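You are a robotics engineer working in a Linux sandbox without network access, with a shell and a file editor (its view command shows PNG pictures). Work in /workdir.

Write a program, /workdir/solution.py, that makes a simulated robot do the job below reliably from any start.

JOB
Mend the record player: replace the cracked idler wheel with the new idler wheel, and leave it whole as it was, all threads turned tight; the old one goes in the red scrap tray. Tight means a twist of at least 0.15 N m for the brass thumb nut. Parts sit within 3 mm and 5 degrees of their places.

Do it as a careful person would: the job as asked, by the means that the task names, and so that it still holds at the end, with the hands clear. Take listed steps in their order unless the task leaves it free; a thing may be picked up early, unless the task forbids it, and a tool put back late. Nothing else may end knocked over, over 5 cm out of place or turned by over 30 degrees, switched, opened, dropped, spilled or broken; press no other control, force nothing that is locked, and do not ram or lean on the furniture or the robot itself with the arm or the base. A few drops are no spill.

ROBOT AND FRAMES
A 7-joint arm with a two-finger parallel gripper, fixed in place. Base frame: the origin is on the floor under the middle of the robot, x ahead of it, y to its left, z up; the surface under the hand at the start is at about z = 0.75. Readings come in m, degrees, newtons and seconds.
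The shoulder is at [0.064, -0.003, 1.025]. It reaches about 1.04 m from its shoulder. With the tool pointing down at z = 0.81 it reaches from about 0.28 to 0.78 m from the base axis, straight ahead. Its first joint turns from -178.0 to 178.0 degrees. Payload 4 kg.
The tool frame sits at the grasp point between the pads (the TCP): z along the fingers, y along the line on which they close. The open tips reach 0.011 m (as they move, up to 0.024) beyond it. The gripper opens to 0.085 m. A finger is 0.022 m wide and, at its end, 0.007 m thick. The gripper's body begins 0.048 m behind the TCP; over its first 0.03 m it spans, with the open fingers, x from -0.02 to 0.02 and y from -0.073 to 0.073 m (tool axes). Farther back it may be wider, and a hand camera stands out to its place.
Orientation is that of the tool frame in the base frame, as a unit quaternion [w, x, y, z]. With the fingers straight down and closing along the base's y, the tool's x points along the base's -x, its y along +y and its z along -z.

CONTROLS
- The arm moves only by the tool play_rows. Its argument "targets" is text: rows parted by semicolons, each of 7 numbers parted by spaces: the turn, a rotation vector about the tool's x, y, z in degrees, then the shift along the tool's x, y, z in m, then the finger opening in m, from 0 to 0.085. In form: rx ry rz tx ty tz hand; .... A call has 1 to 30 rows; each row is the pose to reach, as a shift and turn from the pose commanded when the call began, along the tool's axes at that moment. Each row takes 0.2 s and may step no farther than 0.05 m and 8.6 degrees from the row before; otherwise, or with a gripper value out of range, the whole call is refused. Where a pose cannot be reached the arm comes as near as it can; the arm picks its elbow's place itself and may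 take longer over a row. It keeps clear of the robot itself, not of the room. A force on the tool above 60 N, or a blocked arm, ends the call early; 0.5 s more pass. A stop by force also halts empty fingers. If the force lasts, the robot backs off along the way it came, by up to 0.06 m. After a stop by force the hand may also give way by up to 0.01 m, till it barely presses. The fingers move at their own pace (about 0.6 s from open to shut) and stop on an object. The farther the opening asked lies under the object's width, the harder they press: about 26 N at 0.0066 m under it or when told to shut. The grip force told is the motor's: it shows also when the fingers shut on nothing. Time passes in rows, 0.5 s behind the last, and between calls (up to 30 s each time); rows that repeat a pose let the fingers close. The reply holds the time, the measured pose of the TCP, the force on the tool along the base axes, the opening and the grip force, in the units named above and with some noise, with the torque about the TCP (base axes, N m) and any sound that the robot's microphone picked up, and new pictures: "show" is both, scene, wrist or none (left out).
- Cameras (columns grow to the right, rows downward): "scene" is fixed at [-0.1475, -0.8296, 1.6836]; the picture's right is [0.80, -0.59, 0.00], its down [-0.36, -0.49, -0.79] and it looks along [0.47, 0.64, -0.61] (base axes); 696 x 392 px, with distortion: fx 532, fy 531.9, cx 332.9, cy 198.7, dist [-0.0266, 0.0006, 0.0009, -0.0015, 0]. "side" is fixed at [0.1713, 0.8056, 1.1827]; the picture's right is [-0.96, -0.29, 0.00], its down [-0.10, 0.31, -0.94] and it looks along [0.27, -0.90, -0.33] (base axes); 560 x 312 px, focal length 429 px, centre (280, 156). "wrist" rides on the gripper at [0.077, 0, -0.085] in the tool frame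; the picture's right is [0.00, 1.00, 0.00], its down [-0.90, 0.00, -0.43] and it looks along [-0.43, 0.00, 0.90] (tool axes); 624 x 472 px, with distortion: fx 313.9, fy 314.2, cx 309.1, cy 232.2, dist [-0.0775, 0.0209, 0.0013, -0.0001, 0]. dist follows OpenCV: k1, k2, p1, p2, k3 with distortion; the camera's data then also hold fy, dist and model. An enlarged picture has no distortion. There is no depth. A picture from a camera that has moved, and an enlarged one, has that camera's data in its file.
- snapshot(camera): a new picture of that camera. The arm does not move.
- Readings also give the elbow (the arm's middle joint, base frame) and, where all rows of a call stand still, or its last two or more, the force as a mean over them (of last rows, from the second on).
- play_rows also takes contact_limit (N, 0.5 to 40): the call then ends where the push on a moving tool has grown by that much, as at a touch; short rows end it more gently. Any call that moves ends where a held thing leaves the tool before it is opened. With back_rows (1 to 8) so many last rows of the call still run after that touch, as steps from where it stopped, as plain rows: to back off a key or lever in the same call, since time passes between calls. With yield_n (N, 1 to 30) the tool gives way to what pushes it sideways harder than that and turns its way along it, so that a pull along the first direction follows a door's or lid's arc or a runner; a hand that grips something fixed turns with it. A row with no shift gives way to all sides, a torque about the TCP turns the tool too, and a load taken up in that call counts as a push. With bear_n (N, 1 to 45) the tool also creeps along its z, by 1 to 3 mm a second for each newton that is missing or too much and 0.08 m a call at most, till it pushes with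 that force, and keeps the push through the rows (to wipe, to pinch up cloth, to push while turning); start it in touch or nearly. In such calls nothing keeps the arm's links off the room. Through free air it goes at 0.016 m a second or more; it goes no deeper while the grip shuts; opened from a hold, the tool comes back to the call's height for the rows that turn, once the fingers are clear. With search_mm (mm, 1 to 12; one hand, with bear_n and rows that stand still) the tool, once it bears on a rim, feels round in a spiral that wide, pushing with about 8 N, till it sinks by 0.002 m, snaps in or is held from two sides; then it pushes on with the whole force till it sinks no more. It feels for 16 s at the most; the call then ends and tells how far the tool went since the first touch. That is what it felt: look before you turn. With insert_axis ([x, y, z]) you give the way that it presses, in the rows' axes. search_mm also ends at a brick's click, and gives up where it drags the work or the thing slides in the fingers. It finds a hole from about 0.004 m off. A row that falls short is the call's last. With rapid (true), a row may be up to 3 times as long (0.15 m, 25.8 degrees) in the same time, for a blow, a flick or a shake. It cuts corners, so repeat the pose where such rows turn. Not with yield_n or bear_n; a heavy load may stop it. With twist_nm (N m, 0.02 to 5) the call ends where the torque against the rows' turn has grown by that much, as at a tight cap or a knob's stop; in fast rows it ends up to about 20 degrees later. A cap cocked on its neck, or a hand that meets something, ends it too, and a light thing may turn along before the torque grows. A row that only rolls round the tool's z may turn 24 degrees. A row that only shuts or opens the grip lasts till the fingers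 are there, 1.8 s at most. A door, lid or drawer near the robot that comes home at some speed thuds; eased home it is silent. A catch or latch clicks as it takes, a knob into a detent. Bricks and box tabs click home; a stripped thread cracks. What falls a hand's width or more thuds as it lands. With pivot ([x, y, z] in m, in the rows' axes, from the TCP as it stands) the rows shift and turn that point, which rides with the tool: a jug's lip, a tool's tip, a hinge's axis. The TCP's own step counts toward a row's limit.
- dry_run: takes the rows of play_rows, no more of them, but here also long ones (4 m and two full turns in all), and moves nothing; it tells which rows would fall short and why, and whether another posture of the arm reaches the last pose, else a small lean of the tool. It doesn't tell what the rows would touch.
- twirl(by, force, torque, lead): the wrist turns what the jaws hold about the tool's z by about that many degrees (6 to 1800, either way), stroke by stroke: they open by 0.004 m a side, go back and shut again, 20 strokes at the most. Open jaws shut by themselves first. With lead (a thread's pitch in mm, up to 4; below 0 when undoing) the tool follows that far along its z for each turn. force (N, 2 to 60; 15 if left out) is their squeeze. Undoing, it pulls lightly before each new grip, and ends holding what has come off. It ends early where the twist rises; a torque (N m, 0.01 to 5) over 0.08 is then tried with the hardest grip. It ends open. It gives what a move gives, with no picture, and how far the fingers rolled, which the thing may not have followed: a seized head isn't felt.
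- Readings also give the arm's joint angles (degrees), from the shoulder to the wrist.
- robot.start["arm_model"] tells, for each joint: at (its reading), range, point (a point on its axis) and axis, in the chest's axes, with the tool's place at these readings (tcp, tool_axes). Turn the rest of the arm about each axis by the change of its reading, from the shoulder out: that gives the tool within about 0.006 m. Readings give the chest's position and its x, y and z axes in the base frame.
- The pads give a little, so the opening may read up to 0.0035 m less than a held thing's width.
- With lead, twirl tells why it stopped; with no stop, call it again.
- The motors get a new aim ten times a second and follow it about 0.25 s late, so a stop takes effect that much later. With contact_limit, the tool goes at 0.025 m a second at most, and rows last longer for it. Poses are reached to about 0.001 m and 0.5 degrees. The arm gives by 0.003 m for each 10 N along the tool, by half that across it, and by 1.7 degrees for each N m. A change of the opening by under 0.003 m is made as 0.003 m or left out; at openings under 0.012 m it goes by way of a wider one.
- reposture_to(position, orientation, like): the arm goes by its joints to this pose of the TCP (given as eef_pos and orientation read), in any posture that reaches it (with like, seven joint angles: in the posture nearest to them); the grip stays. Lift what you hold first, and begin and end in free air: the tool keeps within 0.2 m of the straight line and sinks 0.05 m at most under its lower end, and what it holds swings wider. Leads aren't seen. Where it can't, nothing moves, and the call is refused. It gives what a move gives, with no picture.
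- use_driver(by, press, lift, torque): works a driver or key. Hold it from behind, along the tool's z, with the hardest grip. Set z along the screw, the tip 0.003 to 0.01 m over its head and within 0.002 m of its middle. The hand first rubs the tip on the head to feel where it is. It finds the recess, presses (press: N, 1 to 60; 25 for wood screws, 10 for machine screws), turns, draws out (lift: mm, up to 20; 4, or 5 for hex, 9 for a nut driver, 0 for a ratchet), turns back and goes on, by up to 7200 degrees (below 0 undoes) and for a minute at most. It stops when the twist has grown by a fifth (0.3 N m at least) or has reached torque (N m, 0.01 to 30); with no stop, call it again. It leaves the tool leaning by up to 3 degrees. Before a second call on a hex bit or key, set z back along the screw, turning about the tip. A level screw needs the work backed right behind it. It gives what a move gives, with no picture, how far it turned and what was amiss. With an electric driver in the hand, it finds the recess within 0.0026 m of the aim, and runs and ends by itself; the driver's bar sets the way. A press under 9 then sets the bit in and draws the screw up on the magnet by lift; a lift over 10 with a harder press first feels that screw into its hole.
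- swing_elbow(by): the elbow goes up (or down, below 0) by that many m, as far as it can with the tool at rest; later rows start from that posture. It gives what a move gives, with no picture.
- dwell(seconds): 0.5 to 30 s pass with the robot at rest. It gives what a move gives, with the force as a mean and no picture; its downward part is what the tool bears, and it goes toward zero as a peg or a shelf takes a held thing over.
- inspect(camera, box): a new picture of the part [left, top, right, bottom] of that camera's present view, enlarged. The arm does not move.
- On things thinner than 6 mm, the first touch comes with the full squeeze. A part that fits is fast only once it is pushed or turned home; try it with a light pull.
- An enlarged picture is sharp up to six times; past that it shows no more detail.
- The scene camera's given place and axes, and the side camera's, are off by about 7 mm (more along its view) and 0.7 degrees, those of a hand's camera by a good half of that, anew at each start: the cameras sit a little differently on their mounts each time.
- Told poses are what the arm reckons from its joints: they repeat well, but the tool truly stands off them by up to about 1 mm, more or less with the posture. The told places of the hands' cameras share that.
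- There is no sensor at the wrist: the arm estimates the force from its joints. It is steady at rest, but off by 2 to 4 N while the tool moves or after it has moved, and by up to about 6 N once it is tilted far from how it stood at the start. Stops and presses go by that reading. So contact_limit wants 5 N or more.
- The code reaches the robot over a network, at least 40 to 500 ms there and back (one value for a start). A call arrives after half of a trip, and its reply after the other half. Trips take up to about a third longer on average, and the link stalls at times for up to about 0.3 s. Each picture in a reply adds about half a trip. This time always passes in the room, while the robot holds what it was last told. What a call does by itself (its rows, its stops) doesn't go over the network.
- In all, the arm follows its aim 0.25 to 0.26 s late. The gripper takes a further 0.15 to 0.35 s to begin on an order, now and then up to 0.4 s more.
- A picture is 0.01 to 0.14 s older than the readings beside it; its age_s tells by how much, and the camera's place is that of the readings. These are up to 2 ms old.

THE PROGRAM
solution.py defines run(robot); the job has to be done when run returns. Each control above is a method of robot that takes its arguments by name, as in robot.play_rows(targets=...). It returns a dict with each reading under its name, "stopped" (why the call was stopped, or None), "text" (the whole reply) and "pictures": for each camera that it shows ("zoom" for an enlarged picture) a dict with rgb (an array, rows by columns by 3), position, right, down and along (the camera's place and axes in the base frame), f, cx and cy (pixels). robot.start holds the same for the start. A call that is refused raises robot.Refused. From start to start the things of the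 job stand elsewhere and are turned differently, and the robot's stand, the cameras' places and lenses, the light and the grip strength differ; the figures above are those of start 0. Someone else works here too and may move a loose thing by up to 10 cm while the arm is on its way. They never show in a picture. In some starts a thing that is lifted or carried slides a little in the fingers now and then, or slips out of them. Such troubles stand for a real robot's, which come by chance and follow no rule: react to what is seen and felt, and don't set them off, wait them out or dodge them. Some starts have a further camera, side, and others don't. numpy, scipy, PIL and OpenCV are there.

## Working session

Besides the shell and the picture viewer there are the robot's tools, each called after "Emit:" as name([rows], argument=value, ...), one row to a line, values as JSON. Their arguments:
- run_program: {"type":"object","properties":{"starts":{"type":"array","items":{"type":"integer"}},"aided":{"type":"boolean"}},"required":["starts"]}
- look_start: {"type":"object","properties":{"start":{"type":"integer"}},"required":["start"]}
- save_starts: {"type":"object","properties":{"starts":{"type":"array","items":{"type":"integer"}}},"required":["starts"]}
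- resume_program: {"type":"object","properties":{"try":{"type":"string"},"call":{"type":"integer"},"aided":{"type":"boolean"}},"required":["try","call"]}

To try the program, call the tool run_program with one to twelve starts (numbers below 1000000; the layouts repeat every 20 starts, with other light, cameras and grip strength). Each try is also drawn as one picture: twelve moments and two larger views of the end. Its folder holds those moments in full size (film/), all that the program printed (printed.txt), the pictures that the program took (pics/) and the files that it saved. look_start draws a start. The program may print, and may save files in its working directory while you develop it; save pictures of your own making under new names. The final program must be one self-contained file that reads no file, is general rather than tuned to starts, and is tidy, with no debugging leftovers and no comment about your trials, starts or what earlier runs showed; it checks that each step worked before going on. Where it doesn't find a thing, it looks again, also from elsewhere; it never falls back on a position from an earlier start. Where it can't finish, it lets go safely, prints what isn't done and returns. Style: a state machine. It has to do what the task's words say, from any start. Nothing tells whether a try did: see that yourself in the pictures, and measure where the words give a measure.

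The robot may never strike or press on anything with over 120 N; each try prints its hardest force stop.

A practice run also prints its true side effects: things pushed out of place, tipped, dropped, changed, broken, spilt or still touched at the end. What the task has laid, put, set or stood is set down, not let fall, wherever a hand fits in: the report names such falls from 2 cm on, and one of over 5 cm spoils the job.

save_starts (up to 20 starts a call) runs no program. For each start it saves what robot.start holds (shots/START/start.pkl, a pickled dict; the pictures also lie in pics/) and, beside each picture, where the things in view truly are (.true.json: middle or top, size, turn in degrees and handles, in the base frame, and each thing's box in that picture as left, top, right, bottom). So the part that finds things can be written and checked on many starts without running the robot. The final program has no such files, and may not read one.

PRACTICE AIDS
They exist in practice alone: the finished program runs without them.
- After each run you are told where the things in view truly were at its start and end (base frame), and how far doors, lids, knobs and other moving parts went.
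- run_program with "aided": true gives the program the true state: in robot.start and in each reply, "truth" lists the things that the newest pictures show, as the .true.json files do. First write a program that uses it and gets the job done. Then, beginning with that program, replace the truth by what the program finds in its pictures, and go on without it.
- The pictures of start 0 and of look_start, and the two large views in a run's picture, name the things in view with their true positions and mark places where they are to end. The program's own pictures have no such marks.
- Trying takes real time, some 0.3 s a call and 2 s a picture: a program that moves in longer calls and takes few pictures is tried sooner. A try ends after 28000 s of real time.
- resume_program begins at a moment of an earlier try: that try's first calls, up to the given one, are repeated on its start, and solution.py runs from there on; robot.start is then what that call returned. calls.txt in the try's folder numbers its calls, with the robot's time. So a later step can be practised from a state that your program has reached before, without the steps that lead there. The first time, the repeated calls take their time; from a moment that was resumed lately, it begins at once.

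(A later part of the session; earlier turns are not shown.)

```bash
cd /workdir; cat src/e_worker.py
```

```text
# ---------------------------------------------------------------------------------------------
# Looking for parts and handling them
# ---------------------------------------------------------------------------------------------

LOOKOUT_HEIGHT = 0.32
HOVER = 0.026
MAX_TWIRLS = 8
ROUND_THE_PLAYER = [(x, y) for y in (0.10, -0.10, 0.30) for x in (-0.22, 0.32, 0.05, -0.44, 0.54)]
USABLE_LEAN, RIGHTING_LEAN = 28, 55


class Worker:
    """Finds, takes, carries and fits parts, and checks each of these."""

    def __init__(self, arm, bench):
        self.arm, self.bench = arm, bench
        self.hold = None
        self.misses = []

    def travel(self, goal):
        """Goes over what is in the way: level with an empty hand, and low with a part."""
        arm = self.arm
        route = arm.route(goal)
        opening = arm.held.width if arm.held else arm.opening
        safe = np.array([self.bench.safe_height(pose, opening, arm.held, self.hold) for pose in route])
        safe = np.minimum(np.maximum.accumulate(safe), np.maximum.accumulate(safe[::-1])[::-1])
        safe = np.maximum(safe, (min if arm.held else max)(arm.pose.p[2], goal.p[2]))
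        if apart(arm.pose.p, goal.p) > 0.002 or len(route) > 4:
            route = [arm.within_reach(Pose((*pose.p[:2], z), pose.R)) for pose, z in zip(route, safe)]
            arm.follow(route)
        arm.move(goal)

    def look_down_on(self, point):
        """Goes where the camera overlooks the table round a point, above all that stands there."""
        arm = self.arm
        if not arm.held:
            arm.opening = FULL_OPENING
        height = self.bench.table + LOOKOUT_HEIGHT
        out = np.clip(apart(point, arm.shoulder) + 0.03, 0.33, 0.68)
        place = arm.shoulder + out * level_ray(arm.azimuth(point))
        arm.rise_to(height)
        arm.move(arm.within_reach(arm.facing((*place[:2], height), 0)))

    def lookouts(self, first=None):
        """Overlooks one point of the table after another, by their distance from a first one."""
        points = [self.bench.on_player(xy, -DECK_HEIGHT).p for xy in ROUND_THE_PLAYER]
        if first is not None:
            points = [np.array([*first[:2], self.bench.table])] + sorted(points, key=lambda p: apart(p, first))
        for point in points:
            self.look_down_on(point)
            yield point

    def sighting_near(self, part, guess):
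        """The surest match in an enlarged picture, but no doubtful one that has misled twice."""
        view = self.arm.zoom(middle_of(part, guess), part.radius + 0.015)
        for match in self.bench.sightings(view, part, [guess.p], 0.01, 8, [guess]):
            if match.support >= SURE or sum(apart(match.pose.p, miss) < 0.015 for miss in self.misses) < 2:
                return match
        return None

    def pick_out(self, view, part, point, reach):
        """The best match of a part in a picture from above, as an enlarged picture confirms it."""
        bench, tried, found = self.bench, [], []
        levels = (0.01, DECK_HEIGHT + 0.01, DECK_HEIGHT + 0.045)
        centres = [np.array([*point[:2], bench.table + part.height + z]) for z in levels]
        for guess, _ in bench.sightings(view, part, centres, reach, 60):
            if all(np.linalg.norm(guess.p - other) > part.radius for other in tried):
                tried.append(guess.p)
                found += filter(None, [self.sighting_near(part, guess)])
            if len(tried) == 8 or found and best_of(found).support >= SURE:
                break
        return best_of(found) if found else None

    def search(self, part):
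        """Looks for a part under the hand, then all round. A doubtful match needs a second viewpoint."""
        reach = min(0.10 + 4 * part.radius, 0.25)
        for point in self.lookouts(self.arm.pose.p):
            match = self.pick_out(self.arm.zoom(point + 0.03 * UP, reach), part, point, reach + 0.03)
            if match and match.support < SURE:
                self.look_down_on(match.pose.p + 0.12 * level_ray(bearing(match.pose.p - point)))
                match = self.sighting_near(part, match.pose)
            if match:
                self.bench.note(part, match.pose)
                return
        self.misses.clear()
        raise Setback(f'the {part.name} is nowhere to be seen')

    def search_tray(self, near):
        for point in self.lookouts(near):
            self.bench.tray = find_tray(self.arm.look(), point, 0.3)
            if self.bench.tray:
                return
        raise Setback('the scrap tray is nowhere to be seen')

    def track_player(self):
        """Corrects the player's pose from where the hand is; finds it anew if it has been moved."""
        bench = self.bench
        match = bench.fit_player(self.arm.look())
        if match.support > 0.35:
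            bench.move_player(Pose((*match.pose.p[:2], bench.player.p[2]), match.pose.R))
            return
        for _ in self.lookouts(bench.player.p):
            player = find_player(self.arm.look(), bench.landmarks(), bench.player.p, 0.15)
            if player:
                bench.move_player(player)
                break
        raise Setback('the player did not show where it had been')

    def visit_player(self):
        """Goes to see where the player stands."""
        self.travel(self.arm.facing(self.bench.on_player(SPINDLE, SPINDLE_TOP + 2 * HOVER).p, 0))
        self.track_player()

    def stance(self, part, frame, holds, rolls=range(-150, 151, 10)):
        """The tool's pose for one of these holds in a part's frame that leaves the fingers most room."""
        arm, options = self.arm, []
        liked = (0, 0, 50, -50, 90)[len(self.misses) % 5]
        for rank, hold in enumerate(holds):
            for roll in rolls:
                tool = Pose(frame.p, tip_over(frame.axis) @ turn(UP, arm.azimuth(frame.p) + roll)) @ hold
                merit = self.bench.room(tool, part) - 0.00003 * abs(roll - liked) - 0.0025 * rank / len(holds)
                options.append((merit - (not arm.reaches(tool.shifted(2 * HOVER * UP))), tool))
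        return arm.within_reach(max(options, key=lambda option: option[0])[1])

    def grip_pose(self, part):
        """A toppled part is gripped with the camera at its top, and with a lean that helps to right it."""
        pose = self.bench.places[part]
        frame = grip_frame(part, pose)
        if not is_toppled(part, pose):
            shifts = (0.0, 0.006, -0.006) if self.misses else (0.0,)
            return self.stance(part, frame, [usual_hold(part, lean).shifted((shift, 0, 0))
                                             for shift in shifts for lean in range(part.lean, 25, 4)])
        holds = [usual_hold(part, lean - pose.tilt / 9).shifted((shift, 0, 0))
                 for shift in np.roll((0.0, 0.004, 0.008, -0.005), -len(self.misses)) for lean in (0, 10, -8)]
        rolls = (-90, 90) if pose.tilt > 165 else [wrap(bearing(pose.axis) - self.arm.azimuth(pose.p))]
        return self.stance(part, frame, holds, rolls)

    def look_at(self, part):
        """Measures a part that is expected under the hand, and tells whether it lies as expected."""
        guess = self.bench.places.pop(part)
        match = self.sighting_near(part, guess)
        if match:
            self.bench.note(part, match.pose)
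        if not match or match.support < FAIR or match.pose.axis @ guess.axis < 0.9:
            self.misses.append(guess.p)
            return False
        return apart(match.pose.p, guess.p) < 0.004

    def hover_pose(self, part):
        return self.grip_pose(part).shifted(HOVER * grip_frame(part, self.bench.places[part]).axis)

    def hover_over(self, part):
        """Brings the open hand over a part, wherever that is by now."""
        for _ in range(6):
            if part not in self.bench.places:
                self.search(part)
            self.arm.opening = part.opening
            self.travel(self.hover_pose(part))
            if self.bench.height_on_pin(part) is not None:
                self.track_player()
            if self.look_at(part):
                return
        raise Setback(f'the {part.name} does not show from close by')

    def straddle(self, part):
        """Lowers the open fingers round a part."""
        self.hover_over(part)
        arm, grip = self.arm, self.grip_pose(part)
        arm.move(self.hover_pose(part))
        arm.feel(grip.p - arm.pose.p)
        if np.linalg.norm(arm.pose.p - grip.p) > 0.003:
            self.misses.append(grip.p)
            raise Setback(f'the fingers met something beside the {part.name}')

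    def close_on(self, part):
        self.arm.set_opening(0.0)
        if not self.arm.grips(part):
            self.misses.append(self.arm.pose.p)
            self.arm.set_opening(part.opening)
            raise Setback(f'the fingers did not close on the {part.name}')

    def lift(self, part):
        """Draws a gripped part off its pin or its support."""
        bench, arm = self.bench, self.arm
        height = bench.height_on_pin(part)
        pose = bench.places.pop(part)
        x = unit(np.cross(pose.axis, arm.pose.R[:, 1]))
        self.hold = Pose(pose.p, np.c_[x, np.cross(pose.axis, x), pose.axis]).inverse() @ arm.pose
        arm.held, arm.opening, arm.sounds = part, 0.0, ''
        self.misses.clear()
        way = CLEARANCE + (0.0 if height is None else bench.pin_length(part) - height)
        if arm.shift(way * UP, contact_limit=30):
            raise Setback(f'the {part.name} is stuck')

    def put_down(self):
        """Sets the held part down by touch alone to be gripped anew, turned toward upright if need be."""
        arm, bench, part = self.arm, self.bench, self.arm.held
        hold = usual_hold(part, np.clip(wrap(lean_of(self.hold) - 90) + 90, -20, RIGHTING_LEAN))
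        spot = bench.on_player(REGRIP_SPOT)
        spot.p[2] = bench.ground(part, spot.p) + part.height
        tool = self.stance(part, bench.platter_rest, [hold]) if part is PLATTER else spot @ hold
        self.travel(tool.shifted(2.5 * CLEARANCE * UP))
        if not arm.feel(-5 * CLEARANCE * UP):
            raise Setback(f'nothing was felt under the {part.name}')
        self.let_go()

    def turn_nut(self, direction, **options):
        """Turns the straddled nut some way, and withdraws unless it has come off in the fingers."""
        arm = self.arm
        stopped = arm.twirl(by=1800 * direction, lead=1000 * THREAD_PITCH * direction, **options)
        if direction < 0 and arm.grips(NUT):
            self.bench.places[NUT] = arm.pose @ usual_hold(NUT, 0).inverse()
            self.lift(NUT)
        else:
            arm.shift(HOVER * UP)
        arm.raise_elbow()
        return stopped

    def take(self, part):
        """Ends with the part held clear of its place; the nut is unscrewed if it is on the spindle."""
        arm = self.arm
        for _ in range(MAX_TWIRLS):
            if arm.held is part and abs(lean_of(self.hold)) < USABLE_LEAN:
                return
            if arm.held is part:
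                self.put_down()
            self.straddle(part)
            height = self.bench.height_on_pin(NUT) if part is NUT else None
            if height is None or height > THREAD_LENGTH - THREAD_PITCH:
                self.close_on(part)
                if height is None or arm.comes_away():
                    self.lift(part)
                    continue
            self.turn_nut(-1, force=25)
        raise Setback(f'the {part.name} has not come off')

    def held_pose(self):
        return self.arm.pose @ self.hold.inverse()

    def check_hold(self):
        """Measures how the part lies in the fingers, in which it may have slid or tipped."""
        arm, part, expected = self.arm, self.arm.held, self.held_pose()
        view = arm.zoom(expected.p, part.radius + 0.012)
        turns = [expected.R @ turn((0, 1, 0), tilt) for tilt in (0, -15, 15, -30, 30)]
        guesses = [expected] + likely_poses(view, part.rings[:2], [expected.p], 0.012, 3, turns)
        matches = [fit_rings(view, part.rings, guess, IN_THE_HAND) for guess in guesses
                   if abs(expected.inward(guess.p)[1]) < 0.003]
        free = max(matches, key=lambda match: match.support + 0.05 * (match is matches[0]))
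        if free.support < 0.35 or not arm.grips(part):
            raise Setback(f'the {part.name} does not lie between the pads')
        spreads = (UNMOVED, SLID) if part.underside else ()
        best = plainest(free, (fit_rings(view, part.rings, expected, spread) for spread in spreads))
        self.hold = best.pose.inverse() @ arm.pose

    def bring_over(self, target, height, watch=lambda: None):
        """Holds the part level over target(), which watch() may correct once the hand is there."""
        arm, part = self.arm, self.arm.held
        self.travel(arm.within_reach(self.stance(part, target(), [self.hold]).shifted(height * UP)))
        for _ in range(3):
            watch()
            self.check_hold()
            held = self.held_pose()
            level = Pose(target().p + height * UP, tip_over(held.axis).T @ held.R)
            arm.move(arm.within_reach(level @ self.hold))
            if apart(held.p, level.p) < 0.003 and held.tilt < 4:
                return

    def let_go(self):
        """Takes the push off the part, opens the fingers and draws them up."""
        arm, part = self.arm, self.arm.held
        arm.ease_off()
        pose = self.held_pose()
        self.bench.places[part] = pose if pose.tilt > 60 else Pose(pose.p)
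        arm.held = None
        arm.set_opening(part.opening)
        arm.shift(HOVER * UP)

    def set_down(self, target, watch=lambda: None):
        """Sets the held part down by touch and looks that it lies there."""
        part = self.arm.held
        self.bring_over(target, 0.015 if self.bench.over_player(target().p) else 0.055, watch)
        way = self.held_pose().p[2] - target().p[2]
        if not self.arm.feel(-(way + 0.006) * UP, expected=way - 0.002):
            raise Setback(f'nothing was felt under the {part.name}')
        if self.held_pose().p[2] - target().p[2] > 0.005:
            raise Setback(f'the {part.name} met something on its way down')
        self.let_go()
        if not self.look_at(part):
            raise Setback(f'the {part.name} does not lie where it was set down')

    def set_aside(self, part):
        self.take(part)
        self.set_down(lambda: self.bench.rest(part))

    def slide_on(self, part, short=0.0):
        """Lowers a part onto its pin until it stands no more than short above its seat."""
        arm, bench = self.arm, self.bench
        self.take(part)
        self.bring_over(lambda: bench.seat(part), bench.pin_length(part) + CLEARANCE,
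                        (lambda: None) if part is PLATTER else self.track_player)

        def left():
            return self.held_pose().p[2] - bench.seat(part).p[2] - short

        arm.feel(-(left() + 0.004) * UP, expected=left() - 0.0015)
        if left() > 0.003:
            arm.press(9, search_mm=4)
            arm.feel(-(left() + 0.004) * UP, expected=left() - 0.0015)
        if not -0.004 - short < left() < 0.003:
            raise Setback(f'the {part.name} did not go onto its pin')

    def leave_seated(self):
        part = self.arm.held
        self.let_go()
        if not (self.look_at(part) and self.bench.is_seated(part)):
            raise Setback(f'the {part.name} does not sit in its place')
```

```bash
cd /workdir; cat src/f_job.py; cat src/z_dev.py src/z_slip.py src/z_multi.py; cat mkmulti.py
```

```text
# ---------------------------------------------------------------------------------------------
# The state machine
# ---------------------------------------------------------------------------------------------

class State(Enum):
    FIND_PLAYER = 'find the record player'
    CALIBRATE = 'calibrate the hand camera'
    SURVEY = 'find the new wheel, the scrap tray and room for the platter'
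    REMOVE_NUT = 'take off the thumb nut'
    REMOVE_PLATTER = 'take off the platter'
    REMOVE_CAP = 'take off the keeper cap'
    SCRAP_OLD_WHEEL = 'put the cracked wheel in the scrap tray'
    FIT_NEW_WHEEL = 'fit the new wheel'
    FIT_CAP = 'press the keeper cap on'
    FIT_PLATTER = 'put the platter back'
    FIT_NUT = 'put the thumb nut on the spindle'
    TIGHTEN_NUT = 'turn the thumb nut tight'
    DONE = 'done'


# After a setback a state is tried again, but for these, which go back.
FALLBACKS = {State.CALIBRATE: State.FIND_PLAYER, State.TIGHTEN_NUT: State.FIT_NUT}
MAX_SETBACKS = 6


class Repair:
    """Each state is a method that checks its own result and returns the next state."""

    def __init__(self, robot):
        self.robot = robot
        self.arm, self.bench = Arm(robot), Bench()
        self.worker = Worker(self.arm, self.bench)

    def run(self):
        state, setbacks = State.FIND_PLAYER, Counter()
        while state is not State.DONE and setbacks[state] < MAX_SETBACKS:
            try:
                state = getattr(self, state.name.lower())()
            except (Setback, self.robot.Refused) as setback:
                print(f'Could not {state.value}: {setback}')
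                setbacks[state] += 1
                self.attempt(self.recover, setbacks[state] % 2 == 0)
                if setbacks[state] < MAX_SETBACKS:
                    state = FALLBACKS.get(state, state)
        self.attempt(self.empty_the_hand)
        self.attempt(self.arm.rise_to, ROUGH_TABLE + LOOKOUT_HEIGHT)
        left = list(State)[list(State).index(state):-1]
        print('Not done: ' + '; '.join(s.value for s in left) if left else 'The record player is mended.')

    def attempt(self, action, *arguments):
        try:
            action(*arguments)
        except (Setback, self.robot.Refused) as setback:
            print(f'While recovering: {setback}')

    def recover(self, regrip):
        """Draws the hand up; a part that is still held may be put down to be gripped anew."""
        arm = self.arm
        if not arm.held and arm.opening < 0.03:
            arm.set_opening(0.03)
        arm.rise_to(arm.pose.p[2] + 0.03)
        if arm.held and regrip:
            self.worker.put_down()
            self.worker.visit_player()

    def empty_the_hand(self):
        """Puts a held part down on a free spot or, failing that, on whatever is under it."""
        if self.arm.held:
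            self.attempt(self.worker.put_down)
        if self.arm.held:
            self.arm.feel((self.bench.table - self.arm.pose.p[2]) * UP)
            self.worker.let_go()

    def find_player(self):
        arm, bench = self.arm, self.bench
        deck, height = (ROUGH_TABLE + DECK_HEIGHT) * UP, ROUGH_TABLE + 0.37
        arm.opening = FULL_OPENING
        arm.rise_to(height)
        points = [0.5 * level_ray(angle) for angle in (20, 60, -20, 100, -60)]
        for camera in [name for name in ('side', 'scene') if name in self.robot.start['pictures']]:
            picture = self.robot.snapshot(camera=camera)['pictures'][camera]
            player = find_player(View(picture, told_camera(picture)), PLATTER_RINGS, deck, 0.8)
            if player:
                points.insert(0, player.p)
        for point in points:
            arm.reposture(arm.within_reach(arm.facing((*point[:2], height), 0)))
            view = arm.look()
            bench.player = find_player(view, PLATTER_RINGS, (*point[:2], deck[2]), 0.3)
            if bench.player:
                bench.grey = table_grey(view, bench.player)
                return State.CALIBRATE
        raise Setback('no camera shows it')

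    def calibrate(self):
        """Pictures of the platter from several sides fix the camera's mount, a touch its height."""
        arm, bench = self.arm, self.bench
        spindle = bench.on_player(SPINDLE, SPINDLE_TOP).p
        across = level_ray(arm.azimuth(spindle) + 90)
        views = []
        for side, height, roll in ((0, 0.20, 0), (0.04, 0.08, 75), (-0.04, 0.08, -75), (0, 0.05, 0)):
            arm.move(arm.facing(spindle + side * across + height * UP, roll))
            views.append(arm.look())
        mount, platter, error = calibrate(views, arm.mount, bench.seat(PLATTER))
        if error > 0.0004:
            raise Setback('the pictures of the platter disagree')
        spindle = platter.p + (SPINDLE_TOP - SEATS[PLATTER][2]) * UP
        arm.set_opening(0.0)
        arm.move(arm.facing(spindle + (tip_reach(0.0) + 0.015) * UP, 0))
        if not arm.feel(-0.03 * UP):
            raise Setback('the spindle was not felt')
        correction = arm.pose.p[2] - tip_reach(0.0) - spindle[2]
        arm.shift(0.02 * UP)
        arm.mount = mount.shifted(-correction * UP)
        origin = spindle + (correction - SPINDLE_TOP) * UP
        views[0].camera = views[0].tool @ arm.mount
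        bench.player = player_frame(views[0], origin).pose
        bench.places = {part: bench.seat(part) for part in (OLD_WHEEL, CAP, PLATTER, NUT)}
        return State.SURVEY

    def survey(self):
        arm, bench = self.arm, self.bench
        step = 0.004
        grid = level_grid(bench.on_player(BODY_MIDDLE, -DECK_HEIGHT).p, 0.55, step)
        out = np.linalg.norm((grid - arm.shoulder)[..., :2], axis=2)
        bare = np.zeros(out.shape, bool)
        for point in self.worker.lookouts():
            view = arm.look()
            bench.tray = bench.tray or find_tray(view, point, 0.3)
            match = NEW_WHEEL not in bench.places and self.worker.pick_out(view, NEW_WHEEL, point, 0.25)
            if match and match.support >= SURE:
                bench.note(NEW_WHEEL, match.pose)
            bare |= bare_table(view, grid, bench.grey)
            room = step * cv2.distanceTransform(bare.astype(np.uint8), cv2.DIST_L2, 5)
            spots = grid[(room > PLATTER.radius + 0.02) & (out > 0.3) & (out < 0.66)]
            if len(spots) and bench.tray and NEW_WHEEL in bench.places:
                nearest = min(spots, key=lambda spot: apart(spot, bench.player.p))
                bench.platter_rest = Pose(nearest + PLATTER.height * UP)
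                return State.REMOVE_NUT
        raise Setback('not all of them show')

    def remove_nut(self):
        self.worker.set_aside(NUT)
        return State.REMOVE_PLATTER

    def remove_platter(self):
        self.worker.set_aside(PLATTER)
        return State.REMOVE_CAP

    def remove_cap(self):
        self.worker.set_aside(CAP)
        return State.SCRAP_OLD_WHEEL

    def scrap_old_wheel(self):
        bench, worker = self.bench, self.worker

        def watch_tray():
            if not tray_is_at(self.arm.look(), bench.tray):
                worker.search_tray(bench.tray.p)
                raise Setback('the tray did not show where it had been')

        if not (bench.in_tray(OLD_WHEEL) and len(worker.misses) > 2):
            worker.take(OLD_WHEEL)
            worker.set_down(lambda: bench.tray.shifted(OLD_WHEEL.height * UP), watch_tray)
        worker.search_tray(bench.tray.p)
        if not bench.in_tray(OLD_WHEEL):
            raise Setback('it does not lie in the tray')
        return State.FIT_NEW_WHEEL

    def fit_new_wheel(self):
        self.worker.slide_on(NEW_WHEEL)
        self.worker.leave_seated()
        return State.FIT_CAP

    def fit_cap(self):
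        self.worker.slide_on(CAP, short=0.002)
        for push in CAP_PUSHES:
            self.arm.press(push)
            if any(sound in self.arm.sounds for sound in ('snap', 'click')):
                self.worker.leave_seated()
                return State.FIT_PLATTER
        raise Setback('it has not snapped home')

    def fit_platter(self):
        self.worker.slide_on(PLATTER)
        self.worker.leave_seated()
        return State.FIT_NUT

    def fit_nut(self):
        self.worker.slide_on(NUT, short=THREAD_LENGTH)
        self.worker.let_go()
        return State.TIGHTEN_NUT

    def tighten_nut(self):
        bench, worker = self.bench, self.worker
        for _ in range(MAX_TWIRLS):
            worker.straddle(NUT)
            if bench.height_on_pin(NUT) is None:
                raise Setback('it is not on the spindle')
            if 'torque' in worker.turn_nut(1, force=15, torque=TIGHTENING_TWIST):
                worker.hover_over(NUT)
                if bench.is_seated(NUT):
                    return State.DONE
                break
        raise Setback('it has not come down on the platter')


def run(robot):
    Repair(robot).run()
# ---- development wrapper (not part of the final program) ----
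import pickle, sys, time, traceback
_run = run
_NAMES = {NUT: 'brass thumb nut', CAP: 'keeper cap', PLATTER: 'record platter', OLD_WHEEL: 'cracked', NEW_WHEEL: 'new idler'}
_D = dict(n=0, t=0.0, views=[], truth=[], job=None, log=None)
def _mm(x): return '[' + ' '.join('%.1f' % (1000 * a) for a in x) + ']'
def _log(*a):
    print('%3d %6.1f' % (_D['n'], _D['t']), *a, file=_D['log']); _D['log'].flush()
def _true(part):
    for t in _D['truth']:
        if _NAMES[part] in t['name'] and 'centre' in t: return np.array(t['centre']), t['tilt']
    return None, None
def _stack():
    f, out = sys._getframe(2), []
    while f and f.f_code.co_name != 'run':
        if not f.f_code.co_name.startswith(('_', '<')): out.append(f.f_code.co_name)
        f = f.f_back
    return '.'.join(out[::-1])
class _Proxy:
    def __init__(s, robot): s.r, s.start, s.Refused = robot, robot.start, robot.Refused
    def __getattr__(s, name):
        def _call(**kw):
            try: r = getattr(s.r, name)(**kw)
            except s.Refused as e:
                _log('REFUSED', name, e, kw); raise
            _D['n'] += 1; _D['t'] = r.get('t', _D['t'])
            if r.get('pictures'): _D['truth'] = r.get('truth') or []
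            if 'eef_pos' in r:
                extra = [l for l in r['text'].split('\n') if l.split(':')[0] not in ('t', 'eef_pos', 'orientation', 'ft_force', 'wrist_torque', 'finger_gap', 'grip_force', 'joint angles', 'elbow', 'chest position', 'chest axes', 'mean force') and not l.startswith(('joints allow', 'stopped'))]
                opts = {k: v for k, v in kw.items() if k not in ('targets', 'position', 'orientation', 'like', 'insert_axis')}
                _log(_stack(), kw.get('targets', '').count(';') + 1, opts or '', _mm(r['eef_pos']), 'F', r['ft_force'], 'g', r['finger_gap'], r['grip_force'], 'q', [round(a) for a in r['joint angles']], r['stopped'] or '', extra or '')
            return r
        return _call
def _patch(cls, name):
    def deco(fn):
        old = getattr(cls, name)
        def _new(self, *a, **k): return fn(old, self, *a, **k)
        setattr(cls, name, _new)
    return deco
@_patch(Arm, 'view')
def _view(old, self, picture):
    v = old(self, picture); j = _D['job']; b = j.bench; P = lambda p: None if p is None else (p.p, p.R)
    _D['views'].append(dict(n=_D['n'], tag=_stack(), pic={k: x for k, x in picture.items() if k != 'rgb'}, camera=P(v.camera), tool=P(v.tool), truth=_D['truth'],
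                            player=P(b.player), tray=P(b.tray), grey=b.grey, places={k.name: P(x) for k, x in b.places.items()}, held=self.held and self.held.name, hold=P(j.worker.hold), mount=P(self.mount), rest=P(b.platter_rest)))
    return v
@_patch(Worker, 'sighting_near')
def _near(old, self, part, guess):
    m = old(self, part, guess); _D['last'] = _D.get('last', []) + [m and (round(float(m.support), 2), round(m.pose.tilt))]; return m
@_patch(Worker, 'look_at')
def _look_at(old, self, part):
    before = self.bench.places[part]; _D['last'] = []; ok = old(self, part); t, tilt = _true(part); p = self.bench.places.get(part)
    _log('  LOOK', part.name, ok, _D['last'], *(('moved', _mm(p.p - before.p), 'tilt %.1f' % p.tilt, 'pin', self.bench.height_on_pin(part) and round(1000 * self.bench.height_on_pin(part), 1)) if ok else ()), *(('| err', _mm(middle_of(part, p if ok else before) - t), 'tilt', tilt) if t is not None else ()))
    return ok
@_patch(Worker, 'pick_out')
def _pick_out(old, self, view, part, point, reach):
    _D['last'] = []; ok = old(self, view, part, point, reach); t, tilt = _true(part); p = ok and ok.pose
    _log('  PICK', part.name, bool(ok), _D['last'], p and _mm(middle_of(part, p)), p and round(p.tilt), *(('| true', _mm(t), tilt) if t is not None else ()))
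    return ok
@_patch(Worker, 'check_hold')
def _check_hold(old, self):
    before = self.held_pose(); part = self.arm.held
    try: old(self)
    finally:
        p = self.held_pose(); t, tilt = _true(part); R = self.arm.pose.R
        _log('  HOLD', part.name, 'slid(tool)', _mm((p.p - before.p) @ R), 'tilt %.1f' % p.tilt, *(('| err(tool)', _mm((middle_of(part, p) - t) @ R), 'tilt', tilt) if t is not None else ()))
@_patch(Worker, 'track_player')
def _track(old, self):
    before = self.bench.player
    try: old(self)
    finally:
        p = self.bench.player; v = _D['views'][-1]
        _log('  TRACK', _mm(p.p - before.p), 'yaw %.2f' % bearing(p.R[:, 0]), 'support', round(_D['fit'].support, 2))
@_patch(Bench, 'fit_player')
def _fitp(old, self, view):
    _D['fit'] = m = old(self, view); return m
for _s in list(State)[:-1]:
    def _state(old, self, _s=_s):
        _log('STATE', _s.name)
        try: nxt = old(self)
        except Exception as e:
            _log('SETBACK', e); print('[%d]' % _D['n'], end=' '); raise
        b = self.bench
        if _s is State.CALIBRATE: _log('  player', _mm(b.player.p), bearing(b.player.R[:, 0]), 'mount', _mm((self.arm.told_mount.inverse() @ self.arm.mount).p))
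        if _s is State.SURVEY: _log('  tray', _mm(b.tray.p), bearing(b.tray.R[:, 0]), 'rest', _mm(b.player.inward(b.platter_rest.p)))
        return nxt
    _patch(Repair, _s.name.lower())(_state)
def run(robot):
    _D['log'] = open('log.txt', 'w'); t0 = time.time()
    pickle.dump(dict(robot.start, pictures={'wrist': {k: v for k, v in robot.start['pictures']['wrist'].items() if k != 'rgb'}}), open('start.pkl', 'wb'))
    _D['job'] = job = Repair(_Proxy(robot))
    try:
        job.run()
        if '_after' in globals(): _after(job)
    except Exception: print(traceback.format_exc()[-900:])
    finally:
        pickle.dump(_D['views'], open('views.pkl', 'wb')); print('calls', _D['n'], 'sim %.0f real %.0f' % (_D['t'], time.time() - t0))
# ---- slip test (development only): lets parts go in mid carry to exercise the recovery ----
import random
_DROP = dict(left=None, rng=None)
_DROPS = {'REMOVE_NUT': 1, 'REMOVE_PLATTER': 1, 'REMOVE_CAP': 1, 'SCRAP_OLD_WHEEL': 1, 'FIT_NEW_WHEEL': 1, 'FIT_CAP': 1, 'FIT_PLATTER': 1, 'FIT_NUT': 1}
@_patch(Arm, 'follow')
def _follow(old, self, route):
    st = _stack(); state = st.split('.')[0].upper(); part = self.held
< truncated lines 312-330 >
...[0.5403792288173961, -0.12460087655188314, 0.8322097290519747], [[0.9999768207068525, 0.0068086745417372295, 5.478272391652298e-09], [-0.0068086745417374785, 0.9999768207068533, -1.2218383822423807e-11], [-5.4782286001694665e-09, -2.5081673156831006e-11, 1.0000000000000007]]], 'platter': [[0.41801430556430696, 0.22353540008178835, 0.7919418947105633], [[0.9999997242465765, -7.109167901500039e-07, 0.0007426346783985743], [-7.109547892552044e-07, 0.9999981670954773, 0.0019146292540236979], [-0.0007426346783621972, -0.0019146292540378077, 0.9999978913420537]]], 'keeper cap': [[0.4697632295747247, -0.12295966813801533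, 0.8326173178663857], [[0.9999992230431877, -0.0012465604763613192, 1.361725675436505e-10], [0.0012465604763612305, 0.9999992230431879, -3.2209548801335967e-09], [-1.3215734669372874e-10, 3.2211221249314284e-09, 1.0000000000000004]]]}, 'held': None, 'hold': [[-0.002848964843559232, 0.00037784777176332746, 0.013866626136859406], [[0.9861819786812187, -5.989388108446699e-18, 0.16566564195510114], [-0.0006755388299052289, -0.9999916860473113, 0.004021378314113451], [0.1656642646187918, -0.004077724396759991, -0.9861737796109059]]], 'mount': [[0.0763571843279389, 0.0009486029340322557, -0.08757926118690873], [[0.001512262100200758, -0.904276476132598, -0.4269446893645041], [0.9999888786808652, 0.003274728403663157, -0.003393916391046229], [0.0044671666554390145, -0.42693480868523065, 0.9042713716329736]]], 'rest': [[0.41776276767787723, 0.22296977596599232, 0.7921636479149833], [[1.0, 0.0, 0.0], [0.0, 1.0, 0.0], [0.0, 0.0, 1.0]]], 'tool': [[0.5936, -0.3346, 1.0703], [[0.8456128109704022, -0.5337901962153105, -0.002645816916744858], [-0.5337961220862225, -0.8456090464244387, -0.0026534224811583964], [-0.0008209558131222574, 0.003656094852892909, -0.9999929794763464]]]}, 'st': {'stopped': None, 't': 0.0, 'eef_pos': [0.4494, -0.0949, 1.0556], 'orientation': [0.0, 0.001, 1.0, 0.001], 'ft_force': [0.0, 0.0, 0.0], 'wrist_torque': [0.0, 0.0, 0.0], 'finger_gap': 0.0851, 'grip_force': 0.0, 'joint angles': [18.0, 14.7, 41.6, 91.0, -10.0, 78.1, -155.3], 'elbow': [0.1673, 0.0267, 1.4311], 'chest position': [-0.0001, -0.0001, 1.025], 'chest axes': [[1.0, -0.0004, 0.0], [0.0004, 1.0, 0.0], [0.0, 0.0, 1.0]], 'pictures': {'wrist': {'position': [0.3706, -0.0947, 1.1402], 'right': [0.0023, 1.0, 0.0016], 'down': [0.9029, -0.0028, 0.4301], 'along': [0.4301, 0.0004, -0.9029], 'f': 313.9, 'cx':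 309.1, 'cy': 232.2, 'fy': 314.2, 'dist': [-0.0775, 0.0209, 0.0013, -0.0001, 0.0], 'model': 'radial', 'age_s': 0.049}}, 'arm_model': {'at': [18.0, 14.66, 41.64, 91.0, -9.98, 78.14, -155.33], 'range': [[-175.0, 175.0], [-126.0, 126.0], [-175.0, 175.0], [2.0, 145.0], [-175.0, 175.0], [-117.0, 117.0], [-175.0, 175.0]], 'point': [[0.06, 0.0, -0.1284], [0.0617, -0.0051, 0.0], [0.1143, 0.0053, 0.2035], [0.1673, 0.0275, 0.406], [0.3549, -0.0521, 0.362], [0.4491, -0.0954, 0.3402], [0.4493, -0.0949, 0.1727]], 'axis': [[0.0, 0.0, 1.0], [-0.309, 0.9511, 0.0], [-0.2406, -0.0782, -0.9675], [0.3805, 0.9094, -0.1681], [-0.8886, 0.4099, 0.206], [0.4191, 0.9079, 0.0015], [-0.0003, -0.0016, 1.0]], 'slides': [False, False, False, False, False, False, False], 'tcp': [0.4493, -0.0947, 0.0307], 'tool_axes': [[-1.0, 0.0019, -0.0003], [0.0019, 1.0, 0.0016], [0.0003, 0.0016, -1.0]]}}, 'state': 'SCRAP_OLD_WHEEL', 'stop': 'FIT_NEW_WHEEL'}, {'res': {'player': [[0.46808150932195947, 0.02544042857458326, 0.8194636479149833], [[0.15434338618489496, 0.9880172666208729, 1.2778963794582232e-08], [-0.9880172666208725, 0.15434338618489443, 3.581982890014674e-08], [3.3418260896760325e-08, -1.815439056358243e-08, 0.9999999999999996]]], 'tray': [[0.5907157983377771, -0.269657282728791, 0.7534636479149832], [[2.220446049250313e-16, -1.0, 0.0], [1.0, 2.220446049250313e-16, 0.0], [0.0, 0.0, 1.0]]], 'grey': [160.197265625, 158.849609375, 150.517578125], 'places': {'new idler wheel': [[0.6069385174502027, 0.26085352339842327, 0.7748002397489825], [[0.9999966890017413, -6.899655168190651e-06, -0.002573312641200538], [1.1784855789091494e-05, 0.9999981979696346, 0.001898398957218367], [0.0025732949057148432, -0.001898422997741107, 0.9999948870586539]]], 'thumb nut': [[0.5293578182419658, -0.07251300712459723, 0.8314957224571571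], [[0.999997759598513, 0.002116789540336882, 8.652046851200364e-09], [-0.0021167895403369943, 0.9999977595985136, -3.5221237913412297e-10], [-8.652773026621854e-09, 3.3389702775988505e-10, 1.0000000000000018]]], 'platter': [[0.4231382165767626, 0.26629240728958714, 0.7911581126683238], [[0.9999989933147423, -1.5572815907117684e-06, 0.0014189316673735167], [-1.5573413786060727e-06, 0.9999975908864841, 0.002195044145897704], [-0.0014189316673078982, -0.0021950441459401213, 0.9999965842012265]]], 'keeper cap': [[0.4578795808486639, -0.07449331870549752, 0.8318784088679368], [[0.999998372629918, 0.0018040891100389177, -2.750113597538231e-09], [-0.0018040891100389294, 0.9999983726299182, -2.9780096585214695e-09], [2.744736527291105e-09, 2.982966262190335e-09, 1.0000000000000004]]]}, 'held': None, 'hold': [[-0.002777141725560317, 0.0002486555041966935, 0.013952831158559165], [[0.9869943092088488, 1.57121753125161e-18, 0.16075519770554], [0.0017228509382600384, -0.9999425688073451, -0.01057784815637834], [0.1607459653428103, 0.010717233177217901, -0.9869376249485273]]], 'mount': [[0.07432395736068581, 0.002176191804457578, -0.07962102799324296], [[-0.003333643704740034, -0.901326123474445, -0.4331282788761068], [0.9999941390315953, -0.0026667827057693287, -0.0021471312157983315], [0.0007802064518399656, -0.43313289809541006, 0.9013297309338922]]], 'rest': [[0.4230013563486295, 0.2663749576406081, 0.7914636479149832], [[1.0, 0.0, 0.0], [0.0, 1.0, 0.0], [0.0, 0.0, 1.0]]], 'tool': [[0.4619, -0.0236, 1.069], [[0.9979208456834733, -0.06442456826069311, -0.0018603104051094692], [-0.06443046123503111, -0.9979167307581768, -0.003303655241125657], [-0.0016435983150707581, 0.0034166470895123247, -0.9999928125277918]]]}, 'st': {'stopped': None, 't': 0.0, 'eef_pos': [0.4144, 0.199, 1.0507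], 'orientation': [0.0, 0.001, 1.0, 0.0], 'ft_force': [0.0, 0.0, 0.0], 'wrist_torque': [0.0, 0.0, 0.0], 'finger_gap': 0.0851, 'grip_force': 0.1, 'joint angles': [1.2, 17.7, -38.0, 88.6, 11.0, 77.5, 139.8], 'elbow': [0.184, -0.0039, 1.4268], 'chest position': [0.0, -0.0001, 1.0247], 'chest axes': [[1.0, -0.0004, 0.0], [0.0004, 1.0, 0.0], [0.0, 0.0, 1.0]], 'pictures': {'wrist': {'position': [0.3372, 0.2009, 1.1354], 'right': [0.0008, 1.0, -0.0002], 'down': [0.9025, -0.0006, 0.4306], 'along': [0.4306, -0.0005, -0.9025], 'f': 313.9, 'cx': 309.1, 'cy': 232.2, 'fy': 314.2, 'dist': [-0.0775, 0.0209, 0.0013, -0.0001, 0.0], 'model': 'radial', 'age_s': 0.053}}, 'arm_model': {'at': [1.17, 17.67, -37.95, 88.61, 11.03, 77.51, 139.76], 'range': [[-175.0, 175.0], [-126.0, 126.0], [-175.0, 175.0], [2.0, 145.0], [-175.0, 175.0], [-117.0, 117.0], [-175.0, 175.0]], 'point': [[0.06, 0.0, -0.1284], [0.0601, -0.0054, 0.0], [0.1241, -0.0105, 0.2005], [0.1841, -0.0042, 0.4021], [0.3357, 0.1321, 0.3582], [0.4146, 0.199, 0.3353], [0.4145, 0.1991, 0.1678]], 'axis': [[0.0, 0.0, 1.0], [-0.0203, 0.9998, 0.0], [-0.3035, -0.0062, -0.9528], [-0.6019, 0.7764, 0.1867], [-0.7458, -0.6301, 0.2163], [-0.6454, 0.7638, -0.0001], [0.0, 0.0001, 1.0]], 'slides': [False, False, False, False, False, False, False], 'tcp': [0.4145, 0.1991, 0.0258], 'tool_axes': [[-1.0, 0.0007, 0.0], [0.0007, 1.0, -0.0001], [0.0, -0.0001, -1.0]]}}, 'state': 'SCRAP_OLD_WHEEL', 'stop': 'FIT_NEW_WHEEL'}, {'res': {'player': [[0.43837241244313807, 0.35849633075240184, 0.8194636479149833], [[0.796837352044669, 0.6041938715234048, -1.1091682875660721e-08], [-0.6041938715234026, 0.7968373520446675, 7.1306715344732e-08], [5.192134762211166e-08, -5.011832741994393e-08, 0.9999999999999976]]], 'tray': [[0.7143463245523978, 0.1344242270832891, 0.7534636479149832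], [[-0.7071067811865475, -0.7071067811865477, 0.0], [0.7071067811865477, -0.7071067811865475, 0.0], [0.0, 0.0, 1.0]]], 'grey': [185.060546875, 183.9443359375, 179.958984375], 'places': {'new idler wheel': [[0.3478146476855359, 0.5423781979960207, 0.7749062295197339], [[0.9999979306069117, 1.2993827277303596e-06, -0.0020343992248499517], [2.7381653516756554e-06, 0.9999980306063206, 0.0019846349746654207], [0.0020343977971173832, -0.0019846364381969914, 0.9999959612137498]]], 'thumb nut': [[0.5504867834347666, 0.329713520792803, 0.8314982948885903], [[0.9999955538538571, 0.0029819913681265703, 9.196841892067358e-09], [-0.0029819913681273097, 0.999995553853857, 2.3901481102327067e-08], [-9.125526991231684e-09, -2.3928799735985198e-08, 1.000000000000001]]], 'platter': [[0.1882399324976635, 0.6210910377336463, 0.791630520630993], [[0.9999986828043282, 3.3807262014899698e-06, -0.0016230767632040637], [3.3806932711478025e-06, 0.9999913230823892, 0.004165783060052612], [0.0016230767632726543, -0.004165783060025887, 0.9999900058867175]]], 'keeper cap': [[0.5014669006564231, 0.279533136472888, 0.8319161316520189], [[0.9999979237920511, 0.002037746693705501, 1.3691577360019637e-09], [-0.00203774669370556, 0.9999979237920512, -4.149491576190436e-09], [-1.3776105060857315e-09, 4.146692964333334e-09, 1.0000000000000002]]]}, 'held': None, 'hold': [[-0.003673995185803469, -1.987222089786661e-05, 0.014329247123278765], [[0.9855323258046658, 3.7968307417434964e-18, 0.16948756530803644], [-0.0008849357841912952, -0.9999863692172465, 0.005145703875070317], [0.16948525505985432, -0.005221243119416686, -0.9855188922276361]]], 'mount': [[0.07390680102429206, -0.001988665205495838, -0.08648585239427264], [[-0.0021413619363553618, -0.9015131393692598, -0.43274643165904914], [0.9999970510974365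, -0.0014347188931049379, -0.001959433114217718], [0.0011455852167576747, -0.4327493513874753, 0.9015135531472787]]], 'rest': [[0.1884291363176971, 0.6207679638675119, 0.7914636479149832], [[1.0, 0.0, 0.0], [0.0, 1.0, 0.0], [0.0, 0.0, 1.0]]], 'tool': [[0.5265, 0.2782, 1.0687], [[0.861577923689102, 0.5076172278946391, -0.0028690340077049356], [0.5076187368583932, -0.861581781026703, -0.00022933194964380266], [-0.002588320278731312, -0.0012587880739851624, -0.9999958580167814]]]}, 'st': {'stopped': None, 't': 0.0, 'eef_pos': [0.4477, 0.2852, 1.0953], 'orientation': [-0.001, -0.001, 1.0, 0.0], 'ft_force': [0.0, 0.0, 0.0], 'wrist_torque': [0.0, 0.0, 0.0], 'finger_gap': 0.0851, 'grip_force': 0.0, 'joint angles': [29.8, 24.0, -10.6, 67.3, 4.3, 89.1, 140.5], 'elbow': [0.211, 0.0801, 1.4099], 'chest position': [0.0002, 0.0, 1.0248], 'chest axes': [[1.0, 0.0002, 0.0], [-0.0002, 1.0, 0.0], [0.0, 0.0, 1.0]], 'pictures': {'wrist': {'position': [0.3692, 0.2854, 1.1801], 'right': [0.0, 1.0, -0.0004], 'down': [0.9031, 0.0001, 0.4295], 'along': [0.4295, -0.0003, -0.9031], 'f': 313.9, 'cx': 309.1, 'cy': 232.2, 'fy': 314.2, 'dist': [-0.0775, 0.0209, 0.0013, -0.0001, 0.0], 'model': 'radial', 'age_s': 0.045}}, 'arm_model': {'at': [29.79, 24.04, -10.64, 67.29, 4.26, 89.12, 140.47], 'range': [[-175.0, 175.0], [-126.0, 126.0], [-175.0, 175.0], [2.0, 145.0], [-175.0, 175.0], [-117.0, 117.0], [-175.0, 175.0]], 'point': [[0.06, 0.0, -0.1284], [0.0627, -0.0047, 0.0], [0.1402, 0.0324, 0.1921], [0.2106, 0.0799, 0.3847], [0.3671, 0.2176, 0.3817], [0.4486, 0.2853, 0.3799], [0.4482, 0.2854, 0.2125]], 'axis': [[0.0, 0.0, 1.0], [-0.4968, 0.8679, 0.0], [-0.3536, -0.2024, -0.9132], [-0.6347, 0.7691, 0.0753], [-0.7704, -0.6373, 0.0168], [-0.6374, 0.7705, 0.0009], [0.0016, 0.0002, 1.0]], 'slides': [False, False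, False, False, False, False, False], 'tcp': [0.448, 0.2854, 0.0704], 'tool_axes': [[-1.0, -0.0013, 0.0017], [-0.0013, 1.0, -0.0002], [-0.0016, -0.0002, -1.0]]}}, 'state': 'SCRAP_OLD_WHEEL', 'stop': 'FIT_CAP'}]

def run(robot):
    t0 = time.time(); _D['log'] = open('log.txt', 'w'); px = _Proxy(robot); now = robot.start
    case = min(_CASES, key=lambda c: np.linalg.norm(np.subtract(c['res']['tool'][0], now['eef_pos']))); R, S = case['res'], case['st']
    pickle.dump(S, open('start.pkl', 'wb'))
    S['pictures']['wrist']['rgb'] = np.zeros((472, 624, 3)); px.start = S
    _D['job'] = job = Repair(px); job.arm.note(now); job.arm.opening = now['finger_gap']
    P = lambda x: x and Pose(x[0], np.array(x[1])); parts = {p.name: p for p in _NAMES}
    b = job.bench; b.player, b.tray, b.grey, b.platter_rest = P(R['player']), P(R['tray']), np.array(R['grey']), P(R['rest'])
    b.places = {parts[k]: P(x) for k, x in R['places'].items()}; job.arm.mount = P(R['mount'])
    job.arm.held = parts.get(R['held']); job.worker.hold = P(R['hold'])
    if job.arm.held: job.arm.opening = 0.0
    job.find_player = lambda: State[case['state']]
    if case['stop']: setattr(job, case['stop'].lower(), lambda: State.DONE)
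    try: job.run()
    except Exception: print(traceback.format_exc()[-900:])
    finally:
        pickle.dump(_D['views'], open('views.pkl', 'wb')); print('calls', _D['n'], 'sim %.0f real %.0f' % (_D['t'], time.time() - t0))
# mkmulti.py RUN:N:STATE:STOP ... : src/z_multi.py, which resumes the state machine at any of these moments
import sys,pickle,numpy as np
L=lambda x: x.tolist() if isinstance(x,np.ndarray) else [L(y) for y in x] if isinstance(x,(list,tuple)) else {k:L(y) for k,y in x.items()} if isinstance(x,dict) else float(x) if isinstance(x,np.floating) else x
cases=[]
for a in sys.argv[1:]:
    d,n,state,stop=a.split(':'); m=[v for v in pickle.load(open(f'runs/{d}/views.pkl','rb')) if v['n']==int(n)][0]
    st={k:v for k,v in pickle.load(open(f'runs/{d}/start.pkl','rb')).items() if k not in('truth','text')}
    cases.append(L(dict(res={k:m.get(k) for k in('player','tray','grey','places','held','hold','mount','rest','tool')},st=st,state=state,stop=stop)))
open('src/z_multi.py','w').write(f'_CASES={cases!r}\n'+'''
def run(robot):
    t0 = time.time(); _D['log'] = open('log.txt', 'w'); px = _Proxy(robot); now = robot.start
    case = min(_CASES, key=lambda c: np.linalg.norm(np.subtract(c['res']['tool'][0], now['eef_pos']))); R, S = case['res'], case['st']
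    pickle.dump(S, open('start.pkl', 'wb'))
    S['pictures']['wrist']['rgb'] = np.zeros((472, 624, 3)); px.start = S
    _D['job'] = job = Repair(px); job.arm.note(now); job.arm.opening = now['finger_gap']
    P = lambda x: x and Pose(x[0], np.array(x[1])); parts = {p.name: p for p in _NAMES}
    b = job.bench; b.player, b.tray, b.grey, b.platter_rest = P(R['player']), P(R['tray']), np.array(R['grey']), P(R['rest'])
    b.places = {parts[k]: P(x) for k, x in R['places'].items()}; job.arm.mount = P(R['mount'])
    job.arm.held = parts.get(R['held']); job.worker.hold = P(R['hold'])
    if job.arm.held: job.arm.opening = 0.0
    job.find_player = lambda: State[case['state']]
    if case['stop']: setattr(job, case['stop'].lower(), lambda: State.DONE)
    try: job.run()
    except Exception: print(traceback.format_exc()[-900:])
    finally:
        pickle.dump(_D['views'], open('views.pkl', 'wb')); print('calls', _D['n'], 'sim %.0f real %.0f' % (_D['t'], time.time() - t0))
''')
```

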